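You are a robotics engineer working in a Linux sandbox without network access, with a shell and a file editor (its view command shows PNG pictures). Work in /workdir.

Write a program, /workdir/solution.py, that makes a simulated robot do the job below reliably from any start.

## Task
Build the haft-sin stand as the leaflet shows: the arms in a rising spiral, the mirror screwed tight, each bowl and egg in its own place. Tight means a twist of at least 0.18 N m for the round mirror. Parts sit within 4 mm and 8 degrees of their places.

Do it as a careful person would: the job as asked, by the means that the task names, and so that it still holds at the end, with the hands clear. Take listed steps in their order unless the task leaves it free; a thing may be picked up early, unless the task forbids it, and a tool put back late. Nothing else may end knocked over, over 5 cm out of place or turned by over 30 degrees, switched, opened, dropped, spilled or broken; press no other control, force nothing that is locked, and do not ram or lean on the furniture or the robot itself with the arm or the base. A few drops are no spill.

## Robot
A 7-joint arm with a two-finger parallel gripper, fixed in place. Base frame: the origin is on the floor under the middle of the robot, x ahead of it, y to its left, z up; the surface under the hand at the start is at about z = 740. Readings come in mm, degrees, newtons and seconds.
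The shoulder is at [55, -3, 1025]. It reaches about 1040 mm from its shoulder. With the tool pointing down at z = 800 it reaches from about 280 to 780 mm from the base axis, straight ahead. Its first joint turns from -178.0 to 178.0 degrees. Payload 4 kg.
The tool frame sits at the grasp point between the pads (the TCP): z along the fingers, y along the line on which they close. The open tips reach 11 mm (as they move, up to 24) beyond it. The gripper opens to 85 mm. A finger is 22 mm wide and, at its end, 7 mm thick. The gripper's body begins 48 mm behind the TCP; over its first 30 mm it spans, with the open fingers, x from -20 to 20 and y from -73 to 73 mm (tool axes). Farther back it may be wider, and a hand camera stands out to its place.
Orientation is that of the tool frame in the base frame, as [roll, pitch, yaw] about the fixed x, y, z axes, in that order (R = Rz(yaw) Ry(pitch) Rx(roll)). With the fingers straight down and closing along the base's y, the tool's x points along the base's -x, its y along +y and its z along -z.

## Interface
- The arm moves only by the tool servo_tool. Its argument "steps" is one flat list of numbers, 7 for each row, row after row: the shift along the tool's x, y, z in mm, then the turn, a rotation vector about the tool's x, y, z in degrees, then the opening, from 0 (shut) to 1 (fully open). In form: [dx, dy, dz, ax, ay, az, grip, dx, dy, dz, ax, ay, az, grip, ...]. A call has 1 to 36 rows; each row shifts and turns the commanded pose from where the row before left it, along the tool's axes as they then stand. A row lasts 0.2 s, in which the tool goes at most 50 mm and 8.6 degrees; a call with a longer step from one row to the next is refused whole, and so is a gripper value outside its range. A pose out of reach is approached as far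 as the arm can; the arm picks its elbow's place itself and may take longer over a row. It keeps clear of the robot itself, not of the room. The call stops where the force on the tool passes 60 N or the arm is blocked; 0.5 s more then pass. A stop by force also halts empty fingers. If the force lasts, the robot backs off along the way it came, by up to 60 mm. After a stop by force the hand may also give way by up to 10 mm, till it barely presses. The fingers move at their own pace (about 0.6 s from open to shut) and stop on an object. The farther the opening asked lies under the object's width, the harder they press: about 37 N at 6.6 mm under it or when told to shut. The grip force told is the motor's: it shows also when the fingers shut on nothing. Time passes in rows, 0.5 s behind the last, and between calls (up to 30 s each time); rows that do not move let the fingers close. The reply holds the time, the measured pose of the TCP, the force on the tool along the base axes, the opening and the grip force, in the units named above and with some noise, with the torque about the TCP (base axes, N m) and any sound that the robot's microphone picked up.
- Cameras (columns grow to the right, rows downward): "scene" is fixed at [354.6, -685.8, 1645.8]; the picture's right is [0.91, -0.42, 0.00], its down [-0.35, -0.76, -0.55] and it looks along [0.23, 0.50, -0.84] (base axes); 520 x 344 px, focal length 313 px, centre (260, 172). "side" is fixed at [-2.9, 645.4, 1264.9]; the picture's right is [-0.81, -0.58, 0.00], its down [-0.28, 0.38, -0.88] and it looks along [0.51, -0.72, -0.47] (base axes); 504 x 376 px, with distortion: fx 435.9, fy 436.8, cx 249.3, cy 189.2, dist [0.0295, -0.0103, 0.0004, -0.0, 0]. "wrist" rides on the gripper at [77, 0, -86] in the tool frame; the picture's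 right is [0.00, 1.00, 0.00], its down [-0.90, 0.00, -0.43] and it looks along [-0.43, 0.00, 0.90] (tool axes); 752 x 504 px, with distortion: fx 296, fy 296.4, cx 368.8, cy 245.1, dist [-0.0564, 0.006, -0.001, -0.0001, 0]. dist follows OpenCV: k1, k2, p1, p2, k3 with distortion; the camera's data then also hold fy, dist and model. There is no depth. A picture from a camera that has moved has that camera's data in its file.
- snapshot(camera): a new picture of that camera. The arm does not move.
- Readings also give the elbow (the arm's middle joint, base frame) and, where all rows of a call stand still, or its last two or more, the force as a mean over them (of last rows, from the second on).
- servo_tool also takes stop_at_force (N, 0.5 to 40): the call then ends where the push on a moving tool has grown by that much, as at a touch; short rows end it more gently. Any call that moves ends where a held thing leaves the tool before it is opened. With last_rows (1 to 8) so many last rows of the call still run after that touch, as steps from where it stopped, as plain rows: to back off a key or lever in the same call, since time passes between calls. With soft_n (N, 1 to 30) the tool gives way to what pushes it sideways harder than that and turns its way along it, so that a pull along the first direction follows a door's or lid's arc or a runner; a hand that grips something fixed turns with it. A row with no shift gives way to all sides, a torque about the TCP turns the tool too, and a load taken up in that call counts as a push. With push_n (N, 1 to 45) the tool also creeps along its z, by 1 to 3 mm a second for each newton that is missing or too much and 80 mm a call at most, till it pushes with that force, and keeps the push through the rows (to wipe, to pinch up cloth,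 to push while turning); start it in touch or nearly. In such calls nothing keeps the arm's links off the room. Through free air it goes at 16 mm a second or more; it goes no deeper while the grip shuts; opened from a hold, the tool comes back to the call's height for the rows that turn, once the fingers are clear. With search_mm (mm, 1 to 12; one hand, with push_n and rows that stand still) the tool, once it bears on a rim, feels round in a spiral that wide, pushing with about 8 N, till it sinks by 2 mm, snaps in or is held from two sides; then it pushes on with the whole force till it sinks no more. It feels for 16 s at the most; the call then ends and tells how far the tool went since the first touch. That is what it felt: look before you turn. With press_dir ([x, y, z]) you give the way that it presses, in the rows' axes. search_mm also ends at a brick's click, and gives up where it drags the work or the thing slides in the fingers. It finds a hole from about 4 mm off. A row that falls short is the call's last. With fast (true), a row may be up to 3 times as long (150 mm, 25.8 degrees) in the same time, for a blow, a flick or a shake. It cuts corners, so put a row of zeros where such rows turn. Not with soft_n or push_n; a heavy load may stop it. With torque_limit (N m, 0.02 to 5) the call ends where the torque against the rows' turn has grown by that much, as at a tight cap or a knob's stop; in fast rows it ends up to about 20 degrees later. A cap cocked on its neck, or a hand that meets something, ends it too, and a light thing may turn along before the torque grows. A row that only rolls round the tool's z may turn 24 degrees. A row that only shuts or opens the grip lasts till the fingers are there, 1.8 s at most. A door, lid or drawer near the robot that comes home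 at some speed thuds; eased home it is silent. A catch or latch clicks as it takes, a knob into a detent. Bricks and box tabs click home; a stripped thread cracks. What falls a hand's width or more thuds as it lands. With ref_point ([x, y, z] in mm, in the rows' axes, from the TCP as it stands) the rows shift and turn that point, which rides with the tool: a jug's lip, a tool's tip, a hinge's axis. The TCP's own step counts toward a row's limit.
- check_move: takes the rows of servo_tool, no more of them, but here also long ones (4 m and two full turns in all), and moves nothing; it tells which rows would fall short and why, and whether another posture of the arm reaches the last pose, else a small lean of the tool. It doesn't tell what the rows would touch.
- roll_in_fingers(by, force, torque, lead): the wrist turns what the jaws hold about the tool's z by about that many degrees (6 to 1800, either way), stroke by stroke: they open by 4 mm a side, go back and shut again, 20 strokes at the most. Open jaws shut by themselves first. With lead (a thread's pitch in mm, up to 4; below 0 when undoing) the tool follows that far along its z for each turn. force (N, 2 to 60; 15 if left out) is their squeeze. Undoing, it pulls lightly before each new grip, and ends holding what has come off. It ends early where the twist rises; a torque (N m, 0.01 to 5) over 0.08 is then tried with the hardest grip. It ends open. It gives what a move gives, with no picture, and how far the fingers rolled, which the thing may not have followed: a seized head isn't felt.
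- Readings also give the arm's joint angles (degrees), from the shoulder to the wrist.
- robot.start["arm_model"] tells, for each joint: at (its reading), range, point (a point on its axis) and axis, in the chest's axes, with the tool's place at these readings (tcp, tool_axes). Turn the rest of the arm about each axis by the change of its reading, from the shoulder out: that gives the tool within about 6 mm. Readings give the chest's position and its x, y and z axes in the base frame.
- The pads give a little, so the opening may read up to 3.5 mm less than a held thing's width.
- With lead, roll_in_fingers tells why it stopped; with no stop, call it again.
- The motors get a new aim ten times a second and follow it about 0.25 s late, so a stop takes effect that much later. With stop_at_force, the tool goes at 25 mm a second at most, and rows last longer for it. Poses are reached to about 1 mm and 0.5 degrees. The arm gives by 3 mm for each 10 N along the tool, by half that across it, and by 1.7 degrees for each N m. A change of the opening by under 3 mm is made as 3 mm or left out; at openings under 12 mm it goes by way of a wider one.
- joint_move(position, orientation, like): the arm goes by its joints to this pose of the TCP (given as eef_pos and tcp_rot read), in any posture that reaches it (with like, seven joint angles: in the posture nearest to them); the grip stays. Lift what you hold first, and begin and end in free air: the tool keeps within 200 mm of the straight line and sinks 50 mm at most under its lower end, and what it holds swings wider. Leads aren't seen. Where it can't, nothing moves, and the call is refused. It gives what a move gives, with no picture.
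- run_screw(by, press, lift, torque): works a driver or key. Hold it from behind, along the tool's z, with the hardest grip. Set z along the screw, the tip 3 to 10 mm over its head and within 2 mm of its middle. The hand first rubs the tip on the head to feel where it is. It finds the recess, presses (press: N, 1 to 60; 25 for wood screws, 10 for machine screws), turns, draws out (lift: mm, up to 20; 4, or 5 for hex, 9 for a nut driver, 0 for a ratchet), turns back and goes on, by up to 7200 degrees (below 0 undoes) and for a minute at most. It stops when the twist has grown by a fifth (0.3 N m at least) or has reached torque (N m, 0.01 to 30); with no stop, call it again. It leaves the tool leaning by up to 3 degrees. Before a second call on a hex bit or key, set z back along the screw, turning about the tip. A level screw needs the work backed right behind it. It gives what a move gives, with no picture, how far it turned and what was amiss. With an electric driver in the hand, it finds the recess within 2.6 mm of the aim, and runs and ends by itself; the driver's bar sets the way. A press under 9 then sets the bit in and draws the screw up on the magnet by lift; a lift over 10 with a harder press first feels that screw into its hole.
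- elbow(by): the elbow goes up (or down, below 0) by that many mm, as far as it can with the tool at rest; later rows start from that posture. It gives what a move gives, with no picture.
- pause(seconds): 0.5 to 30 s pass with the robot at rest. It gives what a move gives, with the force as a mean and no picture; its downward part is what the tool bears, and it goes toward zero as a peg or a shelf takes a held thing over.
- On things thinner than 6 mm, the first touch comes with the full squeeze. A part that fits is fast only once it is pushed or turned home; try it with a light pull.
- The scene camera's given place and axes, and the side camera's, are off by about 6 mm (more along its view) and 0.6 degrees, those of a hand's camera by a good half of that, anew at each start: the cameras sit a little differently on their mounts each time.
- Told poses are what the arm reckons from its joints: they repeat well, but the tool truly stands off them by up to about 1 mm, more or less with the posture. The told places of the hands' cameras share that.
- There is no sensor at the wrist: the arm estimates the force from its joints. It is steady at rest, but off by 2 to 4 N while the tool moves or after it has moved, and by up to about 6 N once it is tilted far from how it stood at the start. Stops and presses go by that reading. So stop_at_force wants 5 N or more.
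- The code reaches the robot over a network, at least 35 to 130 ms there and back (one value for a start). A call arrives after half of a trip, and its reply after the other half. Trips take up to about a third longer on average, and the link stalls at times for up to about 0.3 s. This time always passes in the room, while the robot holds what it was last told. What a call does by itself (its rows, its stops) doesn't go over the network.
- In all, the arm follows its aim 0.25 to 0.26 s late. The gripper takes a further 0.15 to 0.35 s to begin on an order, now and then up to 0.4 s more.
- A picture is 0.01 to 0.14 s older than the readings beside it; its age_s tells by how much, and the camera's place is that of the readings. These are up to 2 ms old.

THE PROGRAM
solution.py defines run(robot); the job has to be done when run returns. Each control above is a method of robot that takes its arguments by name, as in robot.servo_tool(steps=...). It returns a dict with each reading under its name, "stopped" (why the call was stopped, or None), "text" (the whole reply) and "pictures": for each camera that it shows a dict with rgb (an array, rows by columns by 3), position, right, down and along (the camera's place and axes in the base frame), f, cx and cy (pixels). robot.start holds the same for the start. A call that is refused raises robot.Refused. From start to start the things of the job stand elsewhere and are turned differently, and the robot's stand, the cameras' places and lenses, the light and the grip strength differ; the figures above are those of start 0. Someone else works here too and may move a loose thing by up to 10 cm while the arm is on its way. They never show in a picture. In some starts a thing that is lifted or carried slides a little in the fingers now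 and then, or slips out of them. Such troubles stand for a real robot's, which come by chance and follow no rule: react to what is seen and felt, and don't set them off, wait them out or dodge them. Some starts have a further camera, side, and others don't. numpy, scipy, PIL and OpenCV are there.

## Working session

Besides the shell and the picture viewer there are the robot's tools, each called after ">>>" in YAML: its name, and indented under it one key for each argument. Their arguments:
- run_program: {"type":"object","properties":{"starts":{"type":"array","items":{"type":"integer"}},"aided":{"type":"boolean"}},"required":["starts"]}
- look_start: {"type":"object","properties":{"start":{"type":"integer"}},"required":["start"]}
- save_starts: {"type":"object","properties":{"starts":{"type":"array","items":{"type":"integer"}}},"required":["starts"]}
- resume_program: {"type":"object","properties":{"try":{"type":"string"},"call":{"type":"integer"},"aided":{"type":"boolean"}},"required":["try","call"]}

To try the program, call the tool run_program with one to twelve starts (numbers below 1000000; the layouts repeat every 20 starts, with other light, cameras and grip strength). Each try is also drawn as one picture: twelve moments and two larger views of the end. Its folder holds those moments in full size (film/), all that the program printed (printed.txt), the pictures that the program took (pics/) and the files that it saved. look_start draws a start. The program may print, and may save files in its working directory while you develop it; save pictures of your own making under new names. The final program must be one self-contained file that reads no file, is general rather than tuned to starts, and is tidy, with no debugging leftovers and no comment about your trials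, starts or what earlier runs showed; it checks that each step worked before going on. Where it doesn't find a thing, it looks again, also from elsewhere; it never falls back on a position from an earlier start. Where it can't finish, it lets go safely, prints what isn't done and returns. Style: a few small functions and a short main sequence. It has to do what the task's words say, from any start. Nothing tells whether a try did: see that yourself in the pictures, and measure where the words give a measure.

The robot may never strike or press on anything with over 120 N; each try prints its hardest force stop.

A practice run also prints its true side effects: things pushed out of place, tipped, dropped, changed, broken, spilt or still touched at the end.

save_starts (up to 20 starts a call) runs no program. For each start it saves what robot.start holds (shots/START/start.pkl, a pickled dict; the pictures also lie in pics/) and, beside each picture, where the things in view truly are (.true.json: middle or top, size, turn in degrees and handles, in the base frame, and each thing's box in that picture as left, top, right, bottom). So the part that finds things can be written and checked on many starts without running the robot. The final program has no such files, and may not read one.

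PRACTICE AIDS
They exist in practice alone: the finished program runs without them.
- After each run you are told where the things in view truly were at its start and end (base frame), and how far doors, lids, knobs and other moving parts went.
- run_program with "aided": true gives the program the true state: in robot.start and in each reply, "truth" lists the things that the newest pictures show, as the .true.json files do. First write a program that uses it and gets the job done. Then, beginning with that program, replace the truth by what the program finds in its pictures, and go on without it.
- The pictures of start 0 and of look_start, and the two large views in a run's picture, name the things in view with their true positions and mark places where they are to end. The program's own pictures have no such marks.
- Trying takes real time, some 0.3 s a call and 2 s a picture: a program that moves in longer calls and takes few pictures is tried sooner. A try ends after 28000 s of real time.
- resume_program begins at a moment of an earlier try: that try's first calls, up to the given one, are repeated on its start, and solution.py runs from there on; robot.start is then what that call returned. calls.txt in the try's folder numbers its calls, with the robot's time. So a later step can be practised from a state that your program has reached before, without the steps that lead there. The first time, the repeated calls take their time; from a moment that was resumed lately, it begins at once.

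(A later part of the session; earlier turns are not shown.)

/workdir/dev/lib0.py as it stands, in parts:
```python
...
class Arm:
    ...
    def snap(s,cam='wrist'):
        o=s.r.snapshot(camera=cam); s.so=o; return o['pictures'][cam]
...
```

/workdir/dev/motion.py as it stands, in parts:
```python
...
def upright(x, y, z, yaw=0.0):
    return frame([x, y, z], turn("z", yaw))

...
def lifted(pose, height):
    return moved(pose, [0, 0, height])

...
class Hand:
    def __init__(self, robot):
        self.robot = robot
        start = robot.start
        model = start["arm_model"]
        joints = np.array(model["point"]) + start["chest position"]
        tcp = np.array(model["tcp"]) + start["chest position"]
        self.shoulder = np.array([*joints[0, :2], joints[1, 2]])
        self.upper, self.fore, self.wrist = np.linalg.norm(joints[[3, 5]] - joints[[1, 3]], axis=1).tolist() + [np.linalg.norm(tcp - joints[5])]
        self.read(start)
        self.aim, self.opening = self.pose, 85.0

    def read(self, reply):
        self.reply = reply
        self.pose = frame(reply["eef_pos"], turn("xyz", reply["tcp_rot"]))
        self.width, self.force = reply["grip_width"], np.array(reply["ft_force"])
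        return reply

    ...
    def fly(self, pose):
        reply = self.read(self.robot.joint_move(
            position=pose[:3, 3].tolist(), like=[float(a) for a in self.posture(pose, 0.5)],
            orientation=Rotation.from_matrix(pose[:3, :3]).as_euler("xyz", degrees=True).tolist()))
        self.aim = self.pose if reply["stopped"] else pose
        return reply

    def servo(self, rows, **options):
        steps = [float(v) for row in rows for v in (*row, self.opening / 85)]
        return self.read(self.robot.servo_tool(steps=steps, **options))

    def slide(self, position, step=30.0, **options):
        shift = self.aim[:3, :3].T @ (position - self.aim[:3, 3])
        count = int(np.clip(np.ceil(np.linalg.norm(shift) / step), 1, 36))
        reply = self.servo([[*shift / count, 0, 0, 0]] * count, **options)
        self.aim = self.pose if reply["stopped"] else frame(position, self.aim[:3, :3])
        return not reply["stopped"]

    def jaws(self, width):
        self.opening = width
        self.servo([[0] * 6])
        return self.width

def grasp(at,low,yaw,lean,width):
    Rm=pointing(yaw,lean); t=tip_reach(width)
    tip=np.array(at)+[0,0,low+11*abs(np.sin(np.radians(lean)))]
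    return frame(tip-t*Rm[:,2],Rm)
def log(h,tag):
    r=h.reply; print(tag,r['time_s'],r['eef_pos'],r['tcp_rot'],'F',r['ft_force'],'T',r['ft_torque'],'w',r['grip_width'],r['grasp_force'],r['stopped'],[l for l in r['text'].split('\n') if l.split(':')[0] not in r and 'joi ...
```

View /workdir/dev/a.png

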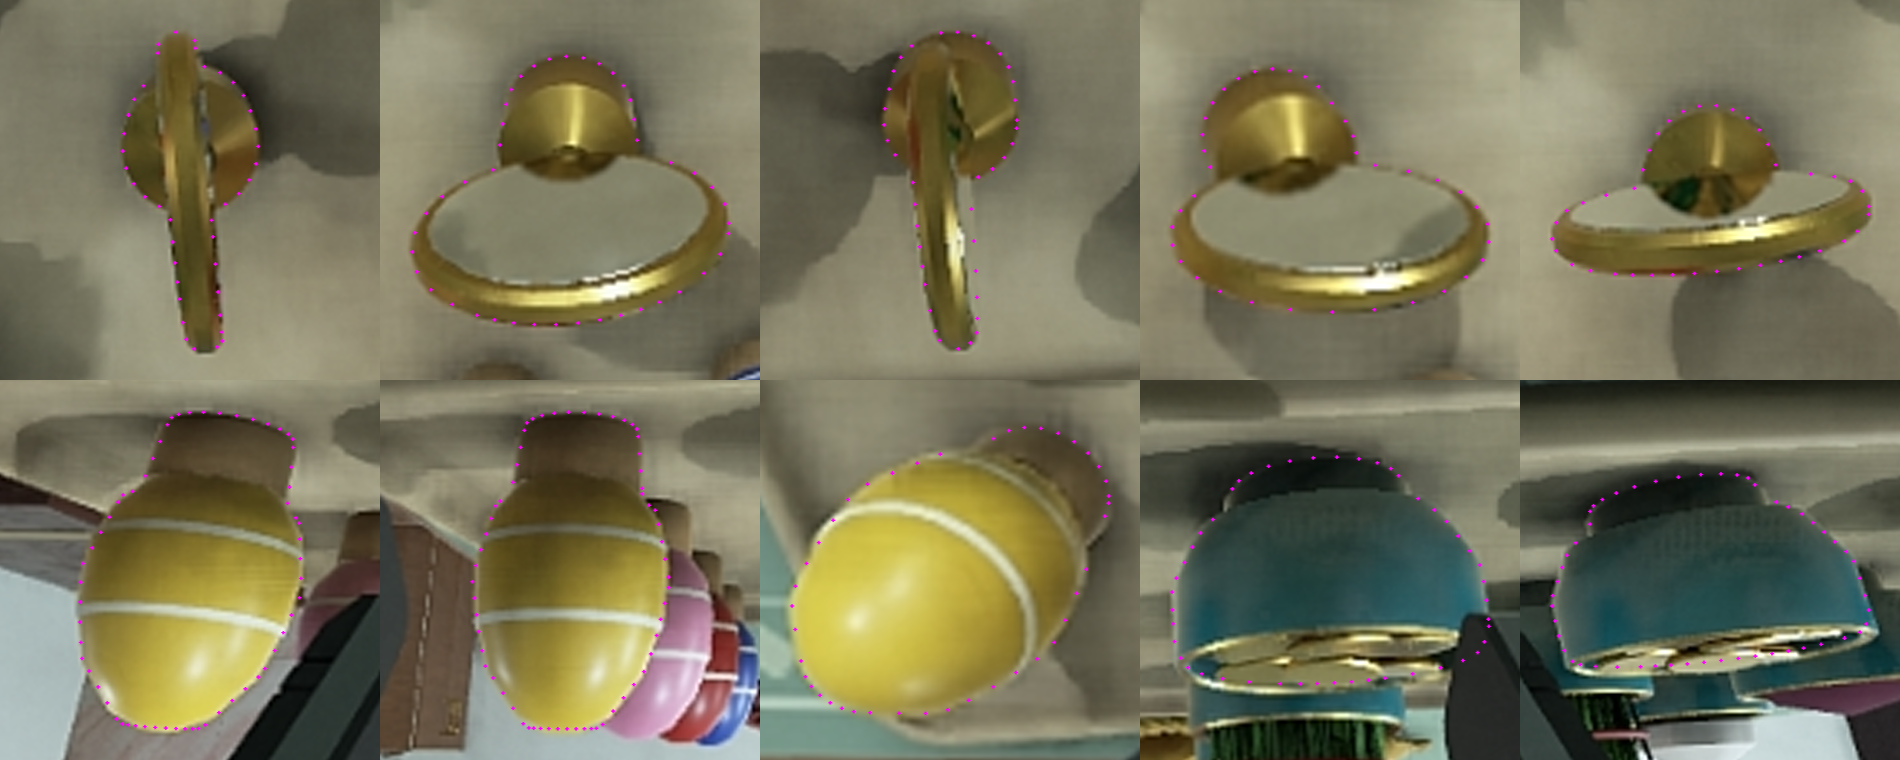

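```bash
cd /workdir/dev; cat motion.py > ../solution.py; cat >> ../solution.py <<'E'
def run(robot):
    h=Hand(robot); snap=lambda: robot.snapshot(camera='wrist')
    post=np.array([628.1,-98.4,0])
    m=upright(404.5,-450,746,95.5); g=grasp([0,0,0],8,0,0,28)
    h.fly(lifted(m@g,100)); h.jaws(44)
    h.slide((m@g)[:3,3],stop_at_force=8); log(h,'down')
    h.jaws(0); log(h,'grip'); snap()
    h.slide(lifted(m@g,170)[:3,3]); log(h,'up'); snap()
    s=upright(*post[:2],874,80)
    h.fly(lifted(s@g,45)); h.fly(lifted(s@g,20)); log(h,'over'); snap()
    h.slide((s@g)[:3,3],step=2,stop_at_force=6); log(h,'touch %.1f'%(h.pose[2,3]-(s@g)[2,3])); snap()
    for k in range(3):
        for j in range(3):
            h.servo([[0,0,0,0,0,7.5]]*8,push_n=4,torque_limit=.3); log(h,'turn %.1f'%(h.pose[2,3]-(s@g)[2,3])); print(h.reply['joint angles'])
        z=h.pose[2,3]
        h.jaws(66); log(h,'open'); snap()
        h.fly(lifted(s@g,z-(s@g)[2,3])); log(h,'back')
        h.jaws(0); log(h,'grip')
E
sed -i 's/self.upper, self.fore, self.wrist = .*/self.upper, self.fore, self.wrist = 420.75,314.44,309.5/; s/^        model = start\["arm_model"\]/        self.shoulder=np.array([60,0,1024.8])/; /^        joints = /d; /^        tcp = /d; /self.shoulder = np.array/d' ../solution.py
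```

```text
(no output)
```

>>> resume_program:
  try: "007_start0"
  call: 95
  aided: true

```text
start 0: the program ran to its end; ended at 319 s after 33 calls; force stops 0; side effects: haftsin mirror is still touched; picture: runs/008_start0/film.png
truly, at the start (base frame, mm): marble base middle [578.0, -100.0, 814.0], turned -88.0 degrees; ring arm middle [412.0, 252.0, 753.0], turned 180.0 degrees; ring arm middle [410.0, 189.0, 753.0], turned 0.0 degrees; ring arm middle [412.0, 126.0, 753.0], turned 180.0 degrees; ring arm middle [410.0, 315.0, 753.0], turned 0.0 degrees; ring arm middle [577.0, 315.0, 753.0], turned 180.0 degrees; ring arm middle [574.0, 252.0, 753.0], turned 0.0 degrees; ring arm middle [576.0, 188.0, 753.0], turned 180.0 degrees; small bowl of garlic middle [582.0, -464.0, 776.0], turned -85.0 degrees; small bowl of wheat sprouts middle [487.0, -386.0, 774.0], turned -85.0 degrees; small bowl of samanu pudding middle [566.0, -292.0, 762.0], turned -85.0 degrees; small bowl of senjed berries middle [391.0, -308.0, 766.0], turned -85.0 degrees; small bowl of apple middle [495.0, -472.0, 776.0], turned -85.0 degrees; small bowl of sumac middle [574.0, -378.0, 766.0], turned -85.0 degrees; small bowl of coins middle [479.0, -300.0, 764.0], turned -85.0 degrees; red painted egg middle [330.0, -432.0, 773.0], turned -85.0 degrees
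truly, at the end (base frame, mm): marble base middle [578.0, -100.0, 814.0], turned -88.0 degrees; ring arm middle [585.0, -101.0, 783.0], turned -177.0 degrees; ring arm middle [603.0, -134.0, 797.0], turned -126.0 degrees; ring arm middle [640.0, -140.0, 811.0], turned -74.0 degrees; ring arm middle [668.0, -116.0, 825.0], turned -23.0 degrees; ring arm middle [667.0, -78.0, 838.0], turned 28.0 degrees; ring arm middle [636.0, -55.0, 851.0], turned 79.0 degrees; ring arm middle [599.0, -65.0, 864.0], turned 131.0 degrees; small bowl of garlic middle [582.0, -464.0, 776.0], turned -85.0 degrees; small bowl of wheat sprouts middle [487.0, -386.0, 774.0], turned -85.0 degrees; small bowl of samanu pudding middle [566.0, -292.0, 762.0], turned -85.0 degrees; small bowl of senjed berries middle [391.0, -308.0, 766.0], turned -85.0 degrees; small bowl of apple middle [495.0, -472.0, 776.0], turned -85.0 degrees; small bowl of sumac middle [574.0, -378.0, 766.0], turned -85.0 degrees; small bowl of coins middle [479.0, -300.0, 764.0], turned -85.0 degrees; red painted egg middle [330.0, -432.0, 773.0], turned -85.0 degrees
0.5, 0.17] w 28.0 36.5 None []
turn 3.8 262.7 [627.7, -98.1, 909.8] [179.9, 0.1, 20.3] F [-2.0, -0.5, 3.9] T [-0.01, 0.34, 0.07] w 28.0 36.6 None []
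[-3.0, 42.6, 13.5, 69.6, -9.6, 68.9, 36.8]
turn 3.6 266.1 [627.6, -97.3, 909.6] [179.9, 0.0, -39.7] F [-1.1, 1.5, 3.2] T [-0.02, 0.25, 0.09] w 28.0 36.6 None []
[3.8, 43.9, 27.1, 70.0, -19.5, 70.5, -16.6]
turn 3.4 268.7 [628.4, -97.0, 909.4] [179.9, 0.2, -99.7] F [0.7, 1.1, 1.3] T [-0.16, 0.13, 0.25] w 28.0 37.1 None []
[9.7, 46.4, 40.2, 70.1, -29.3, 73.5, -70.1]
open 270.7 [628.3, -97.0, 909.3] [179.9, 0.2, -99.8] F [0.5, -0.6, -1.1] T [-0.13, 0.1, 0.22] w 66.4 0.0 None []
back 279.6 [628.3, -98.4, 909.5] [-179.8, 0.1, 79.8] F [1.3, -0.4, -0.5] T [-0.18, 0.26, 0.21] w 66.4 0.0 None []
grip 280.9 [628.0, -98.3, 909.5] [-179.8, 0.1, 79.8] F [0.0, -0.3, 0.2] T [-0.08, 0.26, 0.21] w 27.6 36.7 None []
turn 3.3 283.1 [627.7, -97.9, 909.3] [-179.8, 0.0, 20.1] F [-4.0, -0.2, 6.0] T [0.12, 0.01, 0.01] w 27.6 36.8 None []
[-4.3, 42.6, 11.3, 69.4, -8.3, 68.8, 35.7]
turn 3.1 286.1 [627.8, -97.5, 909.1] [-179.8, 0.1, -39.9] F [-2.2, 1.3, 2.5] T [-0.06, 0.2, 0.2] w 27.6 37.3 None []
[2.7, 43.7, 25.0, 70.0, -18.3, 70.1, -17.4]
turn 2.9 288.3 [628.1, -97.4, 908.9] [-179.8, 0.2, -99.9] F [-1.6, 0.7, 3.6] T [0.01, 0.11, 0.1] w 27.6 37.2 None []
[9.0, 45.9, 38.4, 70.5, -28.1, 72.6, -71.0]
open 290.1 [628.0, -97.5, 908.9] [-179.9, 0.2, -100.0] F [-0.8, -0.4, -0.5] T [-0.01, -0.01, 0.08] w 66.8 0.1 None []
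back 299.0 [627.8, -98.7, 908.6] [-179.8, 0.1, 79.9] F [0.2, 0.3, 0.1] T [-0.01, 0.08, 0.21] w 66.8 0.0 None []
grip 300.2 [628.0, -98.0, 909.2] [179.9, 0.1, 79.9] F [0.8, 0.2, -0.5] T [-0.11, 0.15, 0.12] w 27.6 36.8 None []
turn 3.0 302.4 [627.8, -97.8, 909.0] [179.9, 0.1, 19.9] F [0.3, -0.6, 3.6] T [0.04, 0.24, 0.26] w 27.6 36.5 None []
[-4.0, 42.6, 11.5, 69.5, -8.1, 68.7, 35.3]
turn 2.9 304.5 [627.9, -97.6, 908.9] [179.9, 0.2, -39.8] F [0.9, 0.2, 2.8] T [-0.02, 0.33, 0.2] w 27.6 37.2 None []
[2.8, 43.9, 25.1, 69.7, -18.2, 70.5, -17.5]
turn 2.7 306.7 [628.2, -97.5, 908.7] [179.8, 0.2, -99.7] F [1.0, 0.2, 3.7] T [-0.11, 0.2, 0.32] w 27.6 36.7 None []
[8.8, 46.2, 38.4, 70.0, -28.1, 73.1, -70.8]
open 308.5 [628.2, -97.5, 908.7] [179.8, 0.2, -99.7] F [1.3, -1.1, -0.9] T [-0.13, 0.09, 0.29] w 66.8 0.1 None []
back 317.4 [628.0, -98.5, 908.7] [-179.9, 0.1, 79.9] F [0.9, -0.6, 0.3] T [0.02, 0.08, 0.03] w 66.8 0.0 None []
grip 319.3 [627.9, -98.4, 909.5] [179.8, 0.0, 79.8] F [-0.1, 0.0, 2.5] T [-0.12, 0.16, 0.16] w 27.6 35.6 None []
```

```bash
cd /workdir; d=$(ls -d runs/* | tail -1); echo $d; cut -c1-330 $d/printed.txt | head -32; ls $d/pics/*.png | xargs -n1 basename | tr '\n' ' '; tail -3 $d/calls.txt
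```

```text
runs/008_start0
down 250.0 [404.2, -450.3, 778.1] [179.9, -0.1, 95.6] F [1.6, -0.7, -0.3] T [-0.07, 0.38, 0.28] w 44.0 0.0 None []
grip 251.2 [404.1, -450.1, 777.9] [179.8, -0.1, 95.6] F [1.4, -0.5, -0.5] T [-0.17, 0.23, 0.17] w 28.0 36.7 None []
up 253.1 [404.2, -449.9, 947.6] [179.9, -0.2, 95.6] F [1.0, 0.0, -2.6] T [-0.06, 0.29, 0.08] w 28.0 37.1 None []
over 257.8 [627.9, -98.0, 925.0] [180.0, 0.1, 79.9] F [1.3, -0.8, -1.4] T [-0.13, 0.26, 0.04] w 28.0 37.0 None []
touch 3.9 260.4 [628.2, -98.6, 909.9] [179.9, 0.1, 79.9] F [-0.1, -0.6, 3.8] T [0.09, 0.5, 0.17] w 28.0 36.5 None []
turn 3.8 262.7 [627.7, -98.1, 909.8] [179.9, 0.1, 20.3] F [-2.0, -0.5, 3.9] T [-0.01, 0.34, 0.07] w 28.0 36.6 None []
[-3.0, 42.6, 13.5, 69.6, -9.6, 68.9, 36.8]
turn 3.6 266.1 [627.6, -97.3, 909.6] [179.9, 0.0, -39.7] F [-1.1, 1.5, 3.2] T [-0.02, 0.25, 0.09] w 28.0 36.6 None []
[3.8, 43.9, 27.1, 70.0, -19.5, 70.5, -16.6]
turn 3.4 268.7 [628.4, -97.0, 909.4] [179.9, 0.2, -99.7] F [0.7, 1.1, 1.3] T [-0.16, 0.13, 0.25] w 28.0 37.1 None []
[9.7, 46.4, 40.2, 70.1, -29.3, 73.5, -70.1]
open 270.7 [628.3, -97.0, 909.3] [179.9, 0.2, -99.8] F [0.5, -0.6, -1.1] T [-0.13, 0.1, 0.22] w 66.4 0.0 None []
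back 279.6 [628.3, -98.4, 909.5] [-179.8, 0.1, 79.8] F [1.3, -0.4, -0.5] T [-0.18, 0.26, 0.21] w 66.4 0.0 None []
grip 280.9 [628.0, -98.3, 909.5] [-179.8, 0.1, 79.8] F [0.0, -0.3, 0.2] T [-0.08, 0.26, 0.21] w 27.6 36.7 None []
turn 3.3 283.1 [627.7, -97.9, 909.3] [-179.8, 0.0, 20.1] F [-4.0, -0.2, 6.0] T [0.12, 0.01, 0.01] w 27.6 36.8 None []
[-4.3, 42.6, 11.3, 69.4, -8.3, 68.8, 35.7]
turn 3.1 286.1 [627.8, -97.5, 909.1] [-179.8, 0.1, -39.9] F [-2.2, 1.3, 2.5] T [-0.06, 0.2, 0.2] w 27.6 37.3 None []
[2.7, 43.7, 25.0, 70.0, -18.3, 70.1, -17.4]
turn 2.9 288.3 [628.1, -97.4, 908.9] [-179.8, 0.2, -99.9] F [-1.6, 0.7, 3.6] T [0.01, 0.11, 0.1] w 27.6 37.2 None []
[9.0, 45.9, 38.4, 70.5, -28.1, 72.6, -71.0]
open 290.1 [628.0, -97.5, 908.9] [-179.9, 0.2, -100.0] F [-0.8, -0.4, -0.5] T [-0.01, -0.01, 0.08] w 66.8 0.1 None []
back 299.0 [627.8, -98.7, 908.6] [-179.8, 0.1, 79.9] F [0.2, 0.3, 0.1] T [-0.01, 0.08, 0.21] w 66.8 0.0 None []
grip 300.2 [628.0, -98.0, 909.2] [179.9, 0.1, 79.9] F [0.8, 0.2, -0.5] T [-0.11, 0.15, 0.12] w 27.6 36.8 None []
turn 3.0 302.4 [627.8, -97.8, 909.0] [179.9, 0.1, 19.9] F [0.3, -0.6, 3.6] T [0.04, 0.24, 0.26] w 27.6 36.5 None []
[-4.0, 42.6, 11.5, 69.5, -8.1, 68.7, 35.3]
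turn 2.9 304.5 [627.9, -97.6, 908.9] [179.9, 0.2, -39.8] F [0.9, 0.2, 2.8] T [-0.02, 0.33, 0.2] w 27.6 37.2 None []
[2.8, 43.9, 25.1, 69.7, -18.2, 70.5, -17.5]
turn 2.7 306.7 [628.2, -97.5, 908.7] [179.8, 0.2, -99.7] F [1.0, 0.2, 3.7] T [-0.11, 0.2, 0.32] w 27.6 36.7 None []
[8.8, 46.2, 38.4, 70.0, -28.1, 73.1, -70.8]
open 308.5 [628.2, -97.5, 908.7] [179.8, 0.2, -99.7] F [1.3, -1.1, -0.9] T [-0.13, 0.09, 0.29] w 66.8 0.1 None []
back 317.4 [628.0, -98.5, 908.7] [-179.9, 0.1, 79.9] F [0.9, -0.6, 0.3] T [0.02, 0.08, 0.03] w 66.8 0.0 None []
grip 319.3 [627.9, -98.4, 909.5] [179.8, 0.0, 79.8] F [-0.1, 0.0, 2.5] T [-0.12, 0.16, 0.16] w 27.6 35.6 None []
127_wrist.png 130_wrist.png 133_wrist.png 135_wrist.png 141_wrist.png 149_wrist.png 157_wrist.png 126 308.6 s snapshot
127 317.4 s joint_move
128 319.3 s servo_tool
```

```bash
cd /workdir/dev; python3 - <<'E'
s=open('motion.py').read()
a=s.index('        model = start["arm_model"]'); b=s.index('        self.read(start)')
s=s[:a]+'        self.shoulder=np.array([60,0,1024.8]); self.upper, self.fore, self.wrist = 420.75,314.44,309.5\n'+s[b:]
s=s.replace('self.aim, self.opening = self.pose, 85.0','self.aim, self.opening = self.pose, (85.0 if start["grasp_force"]<5 else 0.)')
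open('motion.py','w').write(s)
E
cat motion.py > ../solution.py; cat >> ../solution.py <<'E'
def run(robot):
    h=Hand(robot); snap=lambda: robot.snapshot(camera='wrist')
    post=np.array([628.1,-98.4,0]); g=grasp([0,0,0],8,0,0,28)
    s=upright(*post[:2],874,80)
    for k in range(12):
        for j in range(3):
            h.servo([[0,0,0,0,0,5]]*12,push_n=4,torque_limit=.2); 
            if j==2 or h.reply['stopped']: log(h,'turn %d %.1f'%(k,h.pose[2,3]-(s@g)[2,3]))
            if h.reply['stopped']: break
        if h.reply['stopped']: break
        z=h.pose[2,3]
        h.jaws(66)
        h.fly(lifted(s@g,z-(s@g)[2,3]))
        h.jaws(0)
    h.read(robot.pause(seconds=1)); log(h,'pause'); snap()
    for j in range(14):
        h.servo([[0,0,0,0,0,.5]]*4); log(h,'more %.1f'%(h.pose[2,3]-(s@g)[2,3]))
    snap()
    h.jaws(66); log(h,'open'); snap()
    h.aim=h.pose; h.slide(h.pose[:3,3]+[0,0,90])
E
```

```text
(no output)
```

>>> resume_program:
  try: "008_start0"
  call: 128
  aided: true

```text
start 0: the program ran to its end; ended at 372 s after 29 calls; force stops 0; side effects: none; picture: runs/009_start0/film.png
truly, at the start (base frame, mm): marble base middle [578.0, -100.0, 814.0], turned -88.0 degrees; ring arm middle [412.0, 252.0, 753.0], turned 180.0 degrees; ring arm middle [410.0, 189.0, 753.0], turned 0.0 degrees; ring arm middle [412.0, 126.0, 753.0], turned 180.0 degrees; ring arm middle [410.0, 315.0, 753.0], turned 0.0 degrees; ring arm middle [577.0, 315.0, 753.0], turned 180.0 degrees; ring arm middle [574.0, 252.0, 753.0], turned 0.0 degrees; ring arm middle [576.0, 188.0, 753.0], turned 180.0 degrees; small bowl of garlic middle [582.0, -464.0, 776.0], turned -85.0 degrees; small bowl of wheat sprouts middle [487.0, -386.0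, 774.0], turned -85.0 degrees; small bowl of samanu pudding middle [566.0, -292.0, 762.0], turned -85.0 degrees; small bowl of senjed berries middle [391.0, -308.0, 766.0], turned -85.0 degrees; small bowl of apple middle [495.0, -472.0, 776.0], turned -85.0 degrees; small bowl of sumac middle [574.0, -378.0, 766.0], turned -85.0 degrees; small bowl of coins middle [479.0, -300.0, 764.0], turned -85.0 degrees; red painted egg middle [330.0, -432.0, 773.0], turned -85.0 degrees
truly, at the end (base frame, mm): marble base middle [578.0, -100.0, 814.0], turned -88.0 degrees; ring arm middle [585.0, -101.0, 783.0], turned -177.0 degrees; ring arm middle [603.0, -134.0, 797.0], turned -126.0 degrees; ring arm middle [640.0, -141.0, 811.0], turned -74.0 degrees; ring arm middle [668.0, -116.0, 825.0], turned -24.0 degrees; ring arm middle [667.0, -78.0, 838.0], turned 28.0 degrees; ring arm middle [636.0, -55.0, 851.0], turned 79.0 degrees; ring arm middle [600.0, -65.0, 864.0], turned 131.0 degrees; small bowl of garlic middle [582.0, -464.0, 776.0], turned -85.0 degrees; small bowl of wheat sprouts middle [487.0, -386.0, 774.0], turned -85.0 degrees; small bowl of samanu pudding middle [566.0, -292.0, 762.0], turned -85.0 degrees; small bowl of senjed berries middle [391.0, -308.0, 766.0], turned -85.0 degrees; small bowl of apple middle [495.0, -472.0, 776.0], turned -85.0 degrees; small bowl of sumac middle [574.0, -378.0, 766.0], turned -85.0 degrees; small bowl of coins middle [479.0, -300.0, 764.0], turned -85.0 degrees; red painted egg middle [330.0, -432.0, 773.0], turned -85.0 degrees
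turn 0 2.8 328.2 [628.3, -97.2, 908.8] [179.8, 0.2, -99.8] F [0.4, 1.6, 3.5] T [-0.39, 0.0, 0.16] w 27.6 36.7 None []
turn 1 3.0 347.6 [627.1, -96.7, 909.0] [179.7, 0.2, -45.9] F [0.7, -3.0, -0.9] T [0.17, 0.25, 0.04] w 27.6 36.6 stopped in row 3: the torque grew by the amount asked; the commanded pose is now the measured one []
pause 349.2 [627.2, -96.7, 909.0] [179.7, 0.2, -45.9] F [1.0, -2.5, -1.2] T [0.15, 0.24, 0.04] w 27.6 36.8 None []
more 3.0 350.7 [627.2, -96.6, 909.0] [179.7, 0.2, -47.6] F [0.2, -1.6, -0.6] T [-0.08, 0.01, 0.16] w 27.6 37.2 None []
more 3.0 352.0 [627.2, -96.6, 909.0] [179.7, 0.2, -49.8] F [-0.5, -1.0, 0.2] T [-0.1, -0.08, 0.15] w 27.6 36.9 None []
more 3.0 353.4 [627.3, -96.6, 909.0] [179.7, 0.2, -51.9] F [0.5, -0.5, 0.1] T [0.15, 0.03, 0.07] w 27.6 36.5 None []
more 3.0 354.8 [627.3, -96.5, 909.0] [179.7, 0.2, -54.0] F [0.8, -0.2, 0.2] T [-0.05, 0.13, 0.12] w 27.6 36.5 None []
more 3.0 356.2 [627.4, -96.5, 909.0] [179.7, 0.2, -55.8] F [0.7, -0.3, 0.4] T [-0.1, 0.07, 0.18] w 27.6 36.7 None []
more 3.0 357.5 [627.4, -96.5, 909.0] [179.7, 0.2, -57.9] F [0.9, 0.4, 0.9] T [-0.18, 0.08, 0.12] w 27.6 36.7 None []
more 3.0 358.9 [627.5, -96.4, 909.0] [179.7, 0.2, -59.7] F [1.2, 0.1, 0.8] T [-0.13, 0.23, 0.03] w 27.6 36.8 None []
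more 3.0 360.3 [627.5, -96.4, 909.0] [179.7, 0.2, -61.8] F [1.2, -0.7, -0.4] T [0.18, 0.18, -0.05] w 27.6 36.8 None []
more 3.1 361.7 [627.3, -96.2, 909.1] [179.7, 0.2, -63.9] F [0.7, -0.5, -0.9] T [-0.06, 0.18, 0.01] w 27.6 36.8 None []
more 3.1 363.1 [627.4, -96.2, 909.1] [179.7, 0.2, -65.6] F [1.3, -0.3, -1.5] T [-0.08, 0.19, 0.16] w 27.6 37.2 None []
more 3.1 364.4 [627.4, -96.2, 909.1] [179.7, 0.2, -67.6] F [1.6, 1.1, -1.9] T [-0.05, 0.17, 0.09] w 27.6 37.0 None []
more 3.0 365.8 [627.5, -96.1, 909.0] [179.7, 0.2, -69.8] F [1.8, 2.4, -1.6] T [-0.31, 0.06, 0.14] w 27.6 36.8 None []
more 3.0 367.2 [627.5, -96.1, 909.0] [179.7, 0.3, -71.8] F [2.0, 1.6, -1.5] T [-0.08, 0.02, 0.14] w 27.6 36.9 None []
more 3.0 368.6 [627.6, -96.1, 909.0] [179.7, 0.3, -73.9] F [1.7, 1.0, -0.8] T [-0.09, 0.03, 0.28] w 27.6 36.3 None []
open 370.1 [627.3, -97.2, 909.1] [179.7, 0.3, -73.9] F [0.0, -0.2, -0.6] T [0.0, 0.08, 0.09] w 66.8 0.1 None []
```

```bash
cd /workdir; d=$(ls -d runs/* | tail -1); echo $d; cut -c1-330 $d/printed.txt | head -16; ls $d/pics/*.png | xargs -n1 basename | tr '\n' ' '; tail -3 $d/calls.txt
```

```text
runs/009_start0
turn 0 2.8 328.2 [628.3, -97.2, 908.8] [179.8, 0.2, -99.8] F [0.4, 1.6, 3.5] T [-0.39, 0.0, 0.16] w 27.6 36.7 None []
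turn 1 3.0 347.6 [627.1, -96.7, 909.0] [179.7, 0.2, -45.9] F [0.7, -3.0, -0.9] T [0.17, 0.25, 0.04] w 27.6 36.6 stopped in row 3: the torque grew by the amount asked; the commanded pose is now the measured one []
pause 349.2 [627.2, -96.7, 909.0] [179.7, 0.2, -45.9] F [1.0, -2.5, -1.2] T [0.15, 0.24, 0.04] w 27.6 36.8 None []
more 3.0 350.7 [627.2, -96.6, 909.0] [179.7, 0.2, -47.6] F [0.2, -1.6, -0.6] T [-0.08, 0.01, 0.16] w 27.6 37.2 None []
more 3.0 352.0 [627.2, -96.6, 909.0] [179.7, 0.2, -49.8] F [-0.5, -1.0, 0.2] T [-0.1, -0.08, 0.15] w 27.6 36.9 None []
more 3.0 353.4 [627.3, -96.6, 909.0] [179.7, 0.2, -51.9] F [0.5, -0.5, 0.1] T [0.15, 0.03, 0.07] w 27.6 36.5 None []
more 3.0 354.8 [627.3, -96.5, 909.0] [179.7, 0.2, -54.0] F [0.8, -0.2, 0.2] T [-0.05, 0.13, 0.12] w 27.6 36.5 None []
more 3.0 356.2 [627.4, -96.5, 909.0] [179.7, 0.2, -55.8] F [0.7, -0.3, 0.4] T [-0.1, 0.07, 0.18] w 27.6 36.7 None []
more 3.0 357.5 [627.4, -96.5, 909.0] [179.7, 0.2, -57.9] F [0.9, 0.4, 0.9] T [-0.18, 0.08, 0.12] w 27.6 36.7 None []
more 3.0 358.9 [627.5, -96.4, 909.0] [179.7, 0.2, -59.7] F [1.2, 0.1, 0.8] T [-0.13, 0.23, 0.03] w 27.6 36.8 None []
more 3.0 360.3 [627.5, -96.4, 909.0] [179.7, 0.2, -61.8] F [1.2, -0.7, -0.4] T [0.18, 0.18, -0.05] w 27.6 36.8 None []
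more 3.1 361.7 [627.3, -96.2, 909.1] [179.7, 0.2, -63.9] F [0.7, -0.5, -0.9] T [-0.06, 0.18, 0.01] w 27.6 36.8 None []
more 3.1 363.1 [627.4, -96.2, 909.1] [179.7, 0.2, -65.6] F [1.3, -0.3, -1.5] T [-0.08, 0.19, 0.16] w 27.6 37.2 None []
more 3.1 364.4 [627.4, -96.2, 909.1] [179.7, 0.2, -67.6] F [1.6, 1.1, -1.9] T [-0.05, 0.17, 0.09] w 27.6 37.0 None []
more 3.0 365.8 [627.5, -96.1, 909.0] [179.7, 0.2, -69.8] F [1.8, 2.4, -1.6] T [-0.31, 0.06, 0.14] w 27.6 36.8 None []
more 3.0 367.2 [627.5, -96.1, 909.0] [179.7, 0.3, -71.8] F [2.0, 1.6, -1.5] T [-0.08, 0.02, 0.14] w 27.6 36.9 None []
173_wrist.png 189_wrist.png 191_wrist.png 155 370.1 s servo_tool
156 370.1 s snapshot
157 371.5 s servo_tool
```

```bash
cd /workdir; ls; ls runs dev; cat dev/motion.py; cat solution.py | tail -60
```

```text
dev
pics
runs
shots
solution.py
start0
dev:
a.png
b.png
crop.py
fit0.py
geo.py
leaf.py
lib0.py
m1.py
m2.py
m3.py
m_scene.png
m_wrist.png
mont.py
motion.py
t1.py
t2.py
truth.py

runs:
002_start1
003_start0
004_start0
005_start0
006_start0
007_start0
008_start0
009_start0
import numpy as np
import cv2
from scipy.optimize import least_squares
from scipy.spatial.transform import Rotation

def unit(deg):
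    return np.array([np.cos(np.radians(deg)), np.sin(np.radians(deg)), 0.0])

def wrap(deg):
    return (deg + 180) % 360 - 180

def heading(v):
    return np.degrees(np.arctan2(v[1], v[0]))

def frame(position, rotation=np.eye(3)):
    pose = np.eye(4)
    pose[:3, :3], pose[:3, 3] = rotation, position
    return pose

def turn(axis, deg):
    return Rotation.from_euler(axis, deg, degrees=True).as_matrix()

def upright(x, y, z, yaw=0.0):
    return frame([x, y, z], turn("z", yaw))

def pointing(yaw, lean=0.0):
    return turn("z", yaw) @ np.diag([1.0, -1, -1]) @ turn("y", lean)

def moved(pose, shift):
    return frame(pose[:3, 3] + shift, pose[:3, :3])

def lifted(pose, height):
    return moved(pose, [0, 0, height])

def apply(pose, points):
    return points @ pose[:3, :3].T + pose[:3, 3]

def tip_reach(width):
    return np.sqrt(57 ** 2 - (width / 2 - 5.2) ** 2) - 32.3

def box(low, high, step):
    axes = [np.linspace(a, b, int(np.ceil((b - a) / step)) + 1) for a, b in zip(low, high)]
    points = np.stack(np.meshgrid(*axes), -1).reshape(-1, 3)
    return points[((points == low) | (points == high)).any(1)]

def hand_points(width):
    g, t = width / 2, tip_reach(width)
    finger = [box([-11, g, t - 36], [11, g + 7, t], 6), box([-11, g + 7, t - 38], [11, g + 14, t - 6], 8),
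              box([-19.5, g, t - 56], [19.5, g + 15, t - 38], 10)]
    for s in np.linspace(0, 1, 7):
        y, z = (1 - s) * (g + 31) + s * 71, (1 - s) * (t - 41) - s * 92
        finger.append(box([-14, y - 16, z], [14, y, z], 8))
    finger = np.vstack(finger)
    body = [box([-20, -40, -95], [20, 40, -48], 12), box([-55, -16, -128], [-32, 16, -82], 12),
            box([64, -15, -122], [100, 15, -82], 12), box([38, 0, -125], [64, 0, -105], 10),
            box([40, -47, -170], [82, 47, -128], 20)]
    wrist = [38 * unit(a) + [0, 0, z] for a in range(0, 360, 20) for z in (-92, -110, -140, -180, -230)]
    return np.vstack([finger, finger * [1, -1, 1], *body, wrist])

def clearance(points, posts):
    """Least distance from points to upright cylinders (x, y, radius, top); negative inside."""
    side = np.hypot(points[:, 0, None] - posts[:, 0], points[:, 1, None] - posts[:, 1]) - posts[:, 2]
    over = points[:, 2, None] - posts[:, 3]
    return (np.hypot(np.maximum(side, 0), np.maximum(over, 0)) + np.minimum(np.maximum(side, over), 0)).min()

class Hand:
    def __init__(self, robot):
        self.robot = robot
        start = robot.start
        self.shoulder=np.array([60,0,1024.8]); self.upper, self.fore, self.wrist = 420.75,314.44,309.5
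        self.read(start)
        self.aim, self.opening = self.pose, (85.0 if start["grasp_force"]<5 else 0.)

    def read(self, reply):
        self.reply = reply
        self.pose = frame(reply["eef_pos"], turn("xyz", reply["tcp_rot"]))
        self.width, self.force = reply["grip_width"], np.array(reply["ft_force"])
        return reply

    def posture(self, pose, spare=6.0):
        """Joint angles with the elbow straight up, or None where the pose is out of range."""
        v = pose[:3, 3] - self.wrist * pose[:3, 2] - self.shoulder
        far, a, b = np.linalg.norm(v), self.upper, self.fore
        if far > a + b - spare or far < 280:
            return None
        elbow = np.arccos((far ** 2 - a ** 2 - b ** 2) / (2 * a * b))
        lift = np.arctan2(np.hypot(*v[:2]), v[2]) - np.arctan2(b * np.sin(elbow), a + b * np.cos(elbow))
        forearm = turn("ZY", [heading(v), np.degrees(lift + elbow)])
        roll, bend, spin = Rotation.from_matrix(forearm.T @ pose[:3, :3]).as_euler("ZYZ", degrees=True)
        angles = [heading(v), np.degrees(lift), 0.0, np.degrees(elbow), -roll, bend, wrap(180 - spin)]
        return angles if bend < 113 and abs(angles[6]) < 168 else None

    def fly(self, pose):
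        reply = self.read(self.robot.joint_move(
            position=pose[:3, 3].tolist(), like=[float(a) for a in self.posture(pose, 0.5)],
            orientation=Rotation.from_matrix(pose[:3, :3]).as_euler("xyz", degrees=True).tolist()))
        self.aim = self.pose if reply["stopped"] else pose
        return reply

    def servo(self, rows, **options):
        steps = [float(v) for row in rows for v in (*row, self.opening / 85)]
        return self.read(self.robot.servo_tool(steps=steps, **options))

    def slide(self, position, step=30.0, **options):
        shift = self.aim[:3, :3].T @ (position - self.aim[:3, 3])
        count = int(np.clip(np.ceil(np.linalg.norm(shift) / step), 1, 36))
        reply = self.servo([[*shift / count, 0, 0, 0]] * count, **options)
        self.aim = self.pose if reply["stopped"] else frame(position, self.aim[:3, :3])
        return not reply["stopped"]

    def jaws(self, width):
        self.opening = width
        self.servo([[0] * 6])
        return self.width

def grasp(at,low,yaw,lean,width):
    Rm=pointing(yaw,lean); t=tip_reach(width)
    tip=np.array(at)+[0,0,low+11*abs(np.sin(np.radians(lean)))]
    return frame(tip-t*Rm[:,2],Rm)
def log(h,tag):
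    r=h.reply; print(tag,r['time_s'],r['eef_pos'],r['tcp_rot'],'F',r['ft_force'],'T',r['ft_torque'],'w',r['grip_width'],r['grasp_force'],r['stopped'],[l for l in r['text'].split('\n') if l.split(':')[0] not in r and 'joints allow' not in l])
        v = pose[:3, 3] - self.wrist * pose[:3, 2] - self.shoulder
        far, a, b = np.linalg.norm(v), self.upper, self.fore
        if far > a + b - spare or far < 280:
            return None
        elbow = np.arccos((far ** 2 - a ** 2 - b ** 2) / (2 * a * b))
        lift = np.arctan2(np.hypot(*v[:2]), v[2]) - np.arctan2(b * np.sin(elbow), a + b * np.cos(elbow))
        forearm = turn("ZY", [heading(v), np.degrees(lift + elbow)])
        roll, bend, spin = Rotation.from_matrix(forearm.T @ pose[:3, :3]).as_euler("ZYZ", degrees=True)
        angles = [heading(v), np.degrees(lift), 0.0, np.degrees(elbow), -roll, bend, wrap(180 - spin)]
        return angles if bend < 113 and abs(angles[6]) < 168 else None

    def fly(self, pose):
        reply = self.read(self.robot.joint_move(
            position=pose[:3, 3].tolist(), like=[float(a) for a in self.posture(pose, 0.5)],
            orientation=Rotation.from_matrix(pose[:3, :3]).as_euler("xyz", degrees=True).tolist()))
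        self.aim = self.pose if reply["stopped"] else pose
        return reply

    def servo(self, rows, **options):
        steps = [float(v) for row in rows for v in (*row, self.opening / 85)]
        return self.read(self.robot.servo_tool(steps=steps, **options))

    def slide(self, position, step=30.0, **options):
        shift = self.aim[:3, :3].T @ (position - self.aim[:3, 3])
        count = int(np.clip(np.ceil(np.linalg.norm(shift) / step), 1, 36))
        reply = self.servo([[*shift / count, 0, 0, 0]] * count, **options)
        self.aim = self.pose if reply["stopped"] else frame(position, self.aim[:3, :3])
        return not reply["stopped"]

    def jaws(self, width):
        self.opening = width
        self.servo([[0] * 6])
        return self.width

def grasp(at,low,yaw,lean,width):
    Rm=pointing(yaw,lean); t=tip_reach(width)
    tip=np.array(at)+[0,0,low+11*abs(np.sin(np.radians(lean)))]
    return frame(tip-t*Rm[:,2],Rm)
def log(h,tag):
    r=h.reply; print(tag,r['time_s'],r['eef_pos'],r['tcp_rot'],'F',r['ft_force'],'T',r['ft_torque'],'w',r['grip_width'],r['grasp_force'],r['stopped'],[l for l in r['text'].split('\n') if l.split(':')[0] not in r and 'joints allow' not in l])
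def run(robot):
    h=Hand(robot); snap=lambda: robot.snapshot(camera='wrist')
    post=np.array([628.1,-98.4,0]); g=grasp([0,0,0],8,0,0,28)
    s=upright(*post[:2],874,80)
    for k in range(12):
        for j in range(3):
            h.servo([[0,0,0,0,0,5]]*12,push_n=4,torque_limit=.2); 
            if j==2 or h.reply['stopped']: log(h,'turn %d %.1f'%(k,h.pose[2,3]-(s@g)[2,3]))
            if h.reply['stopped']: break
        if h.reply['stopped']: break
        z=h.pose[2,3]
        h.jaws(66)
        h.fly(lifted(s@g,z-(s@g)[2,3]))
        h.jaws(0)
    h.read(robot.pause(seconds=1)); log(h,'pause'); snap()
    for j in range(14):
        h.servo([[0,0,0,0,0,.5]]*4); log(h,'more %.1f'%(h.pose[2,3]-(s@g)[2,3]))
    snap()
    h.jaws(66); log(h,'open'); snap()
    h.aim=h.pose; h.slide(h.pose[:3,3]+[0,0,90])
```

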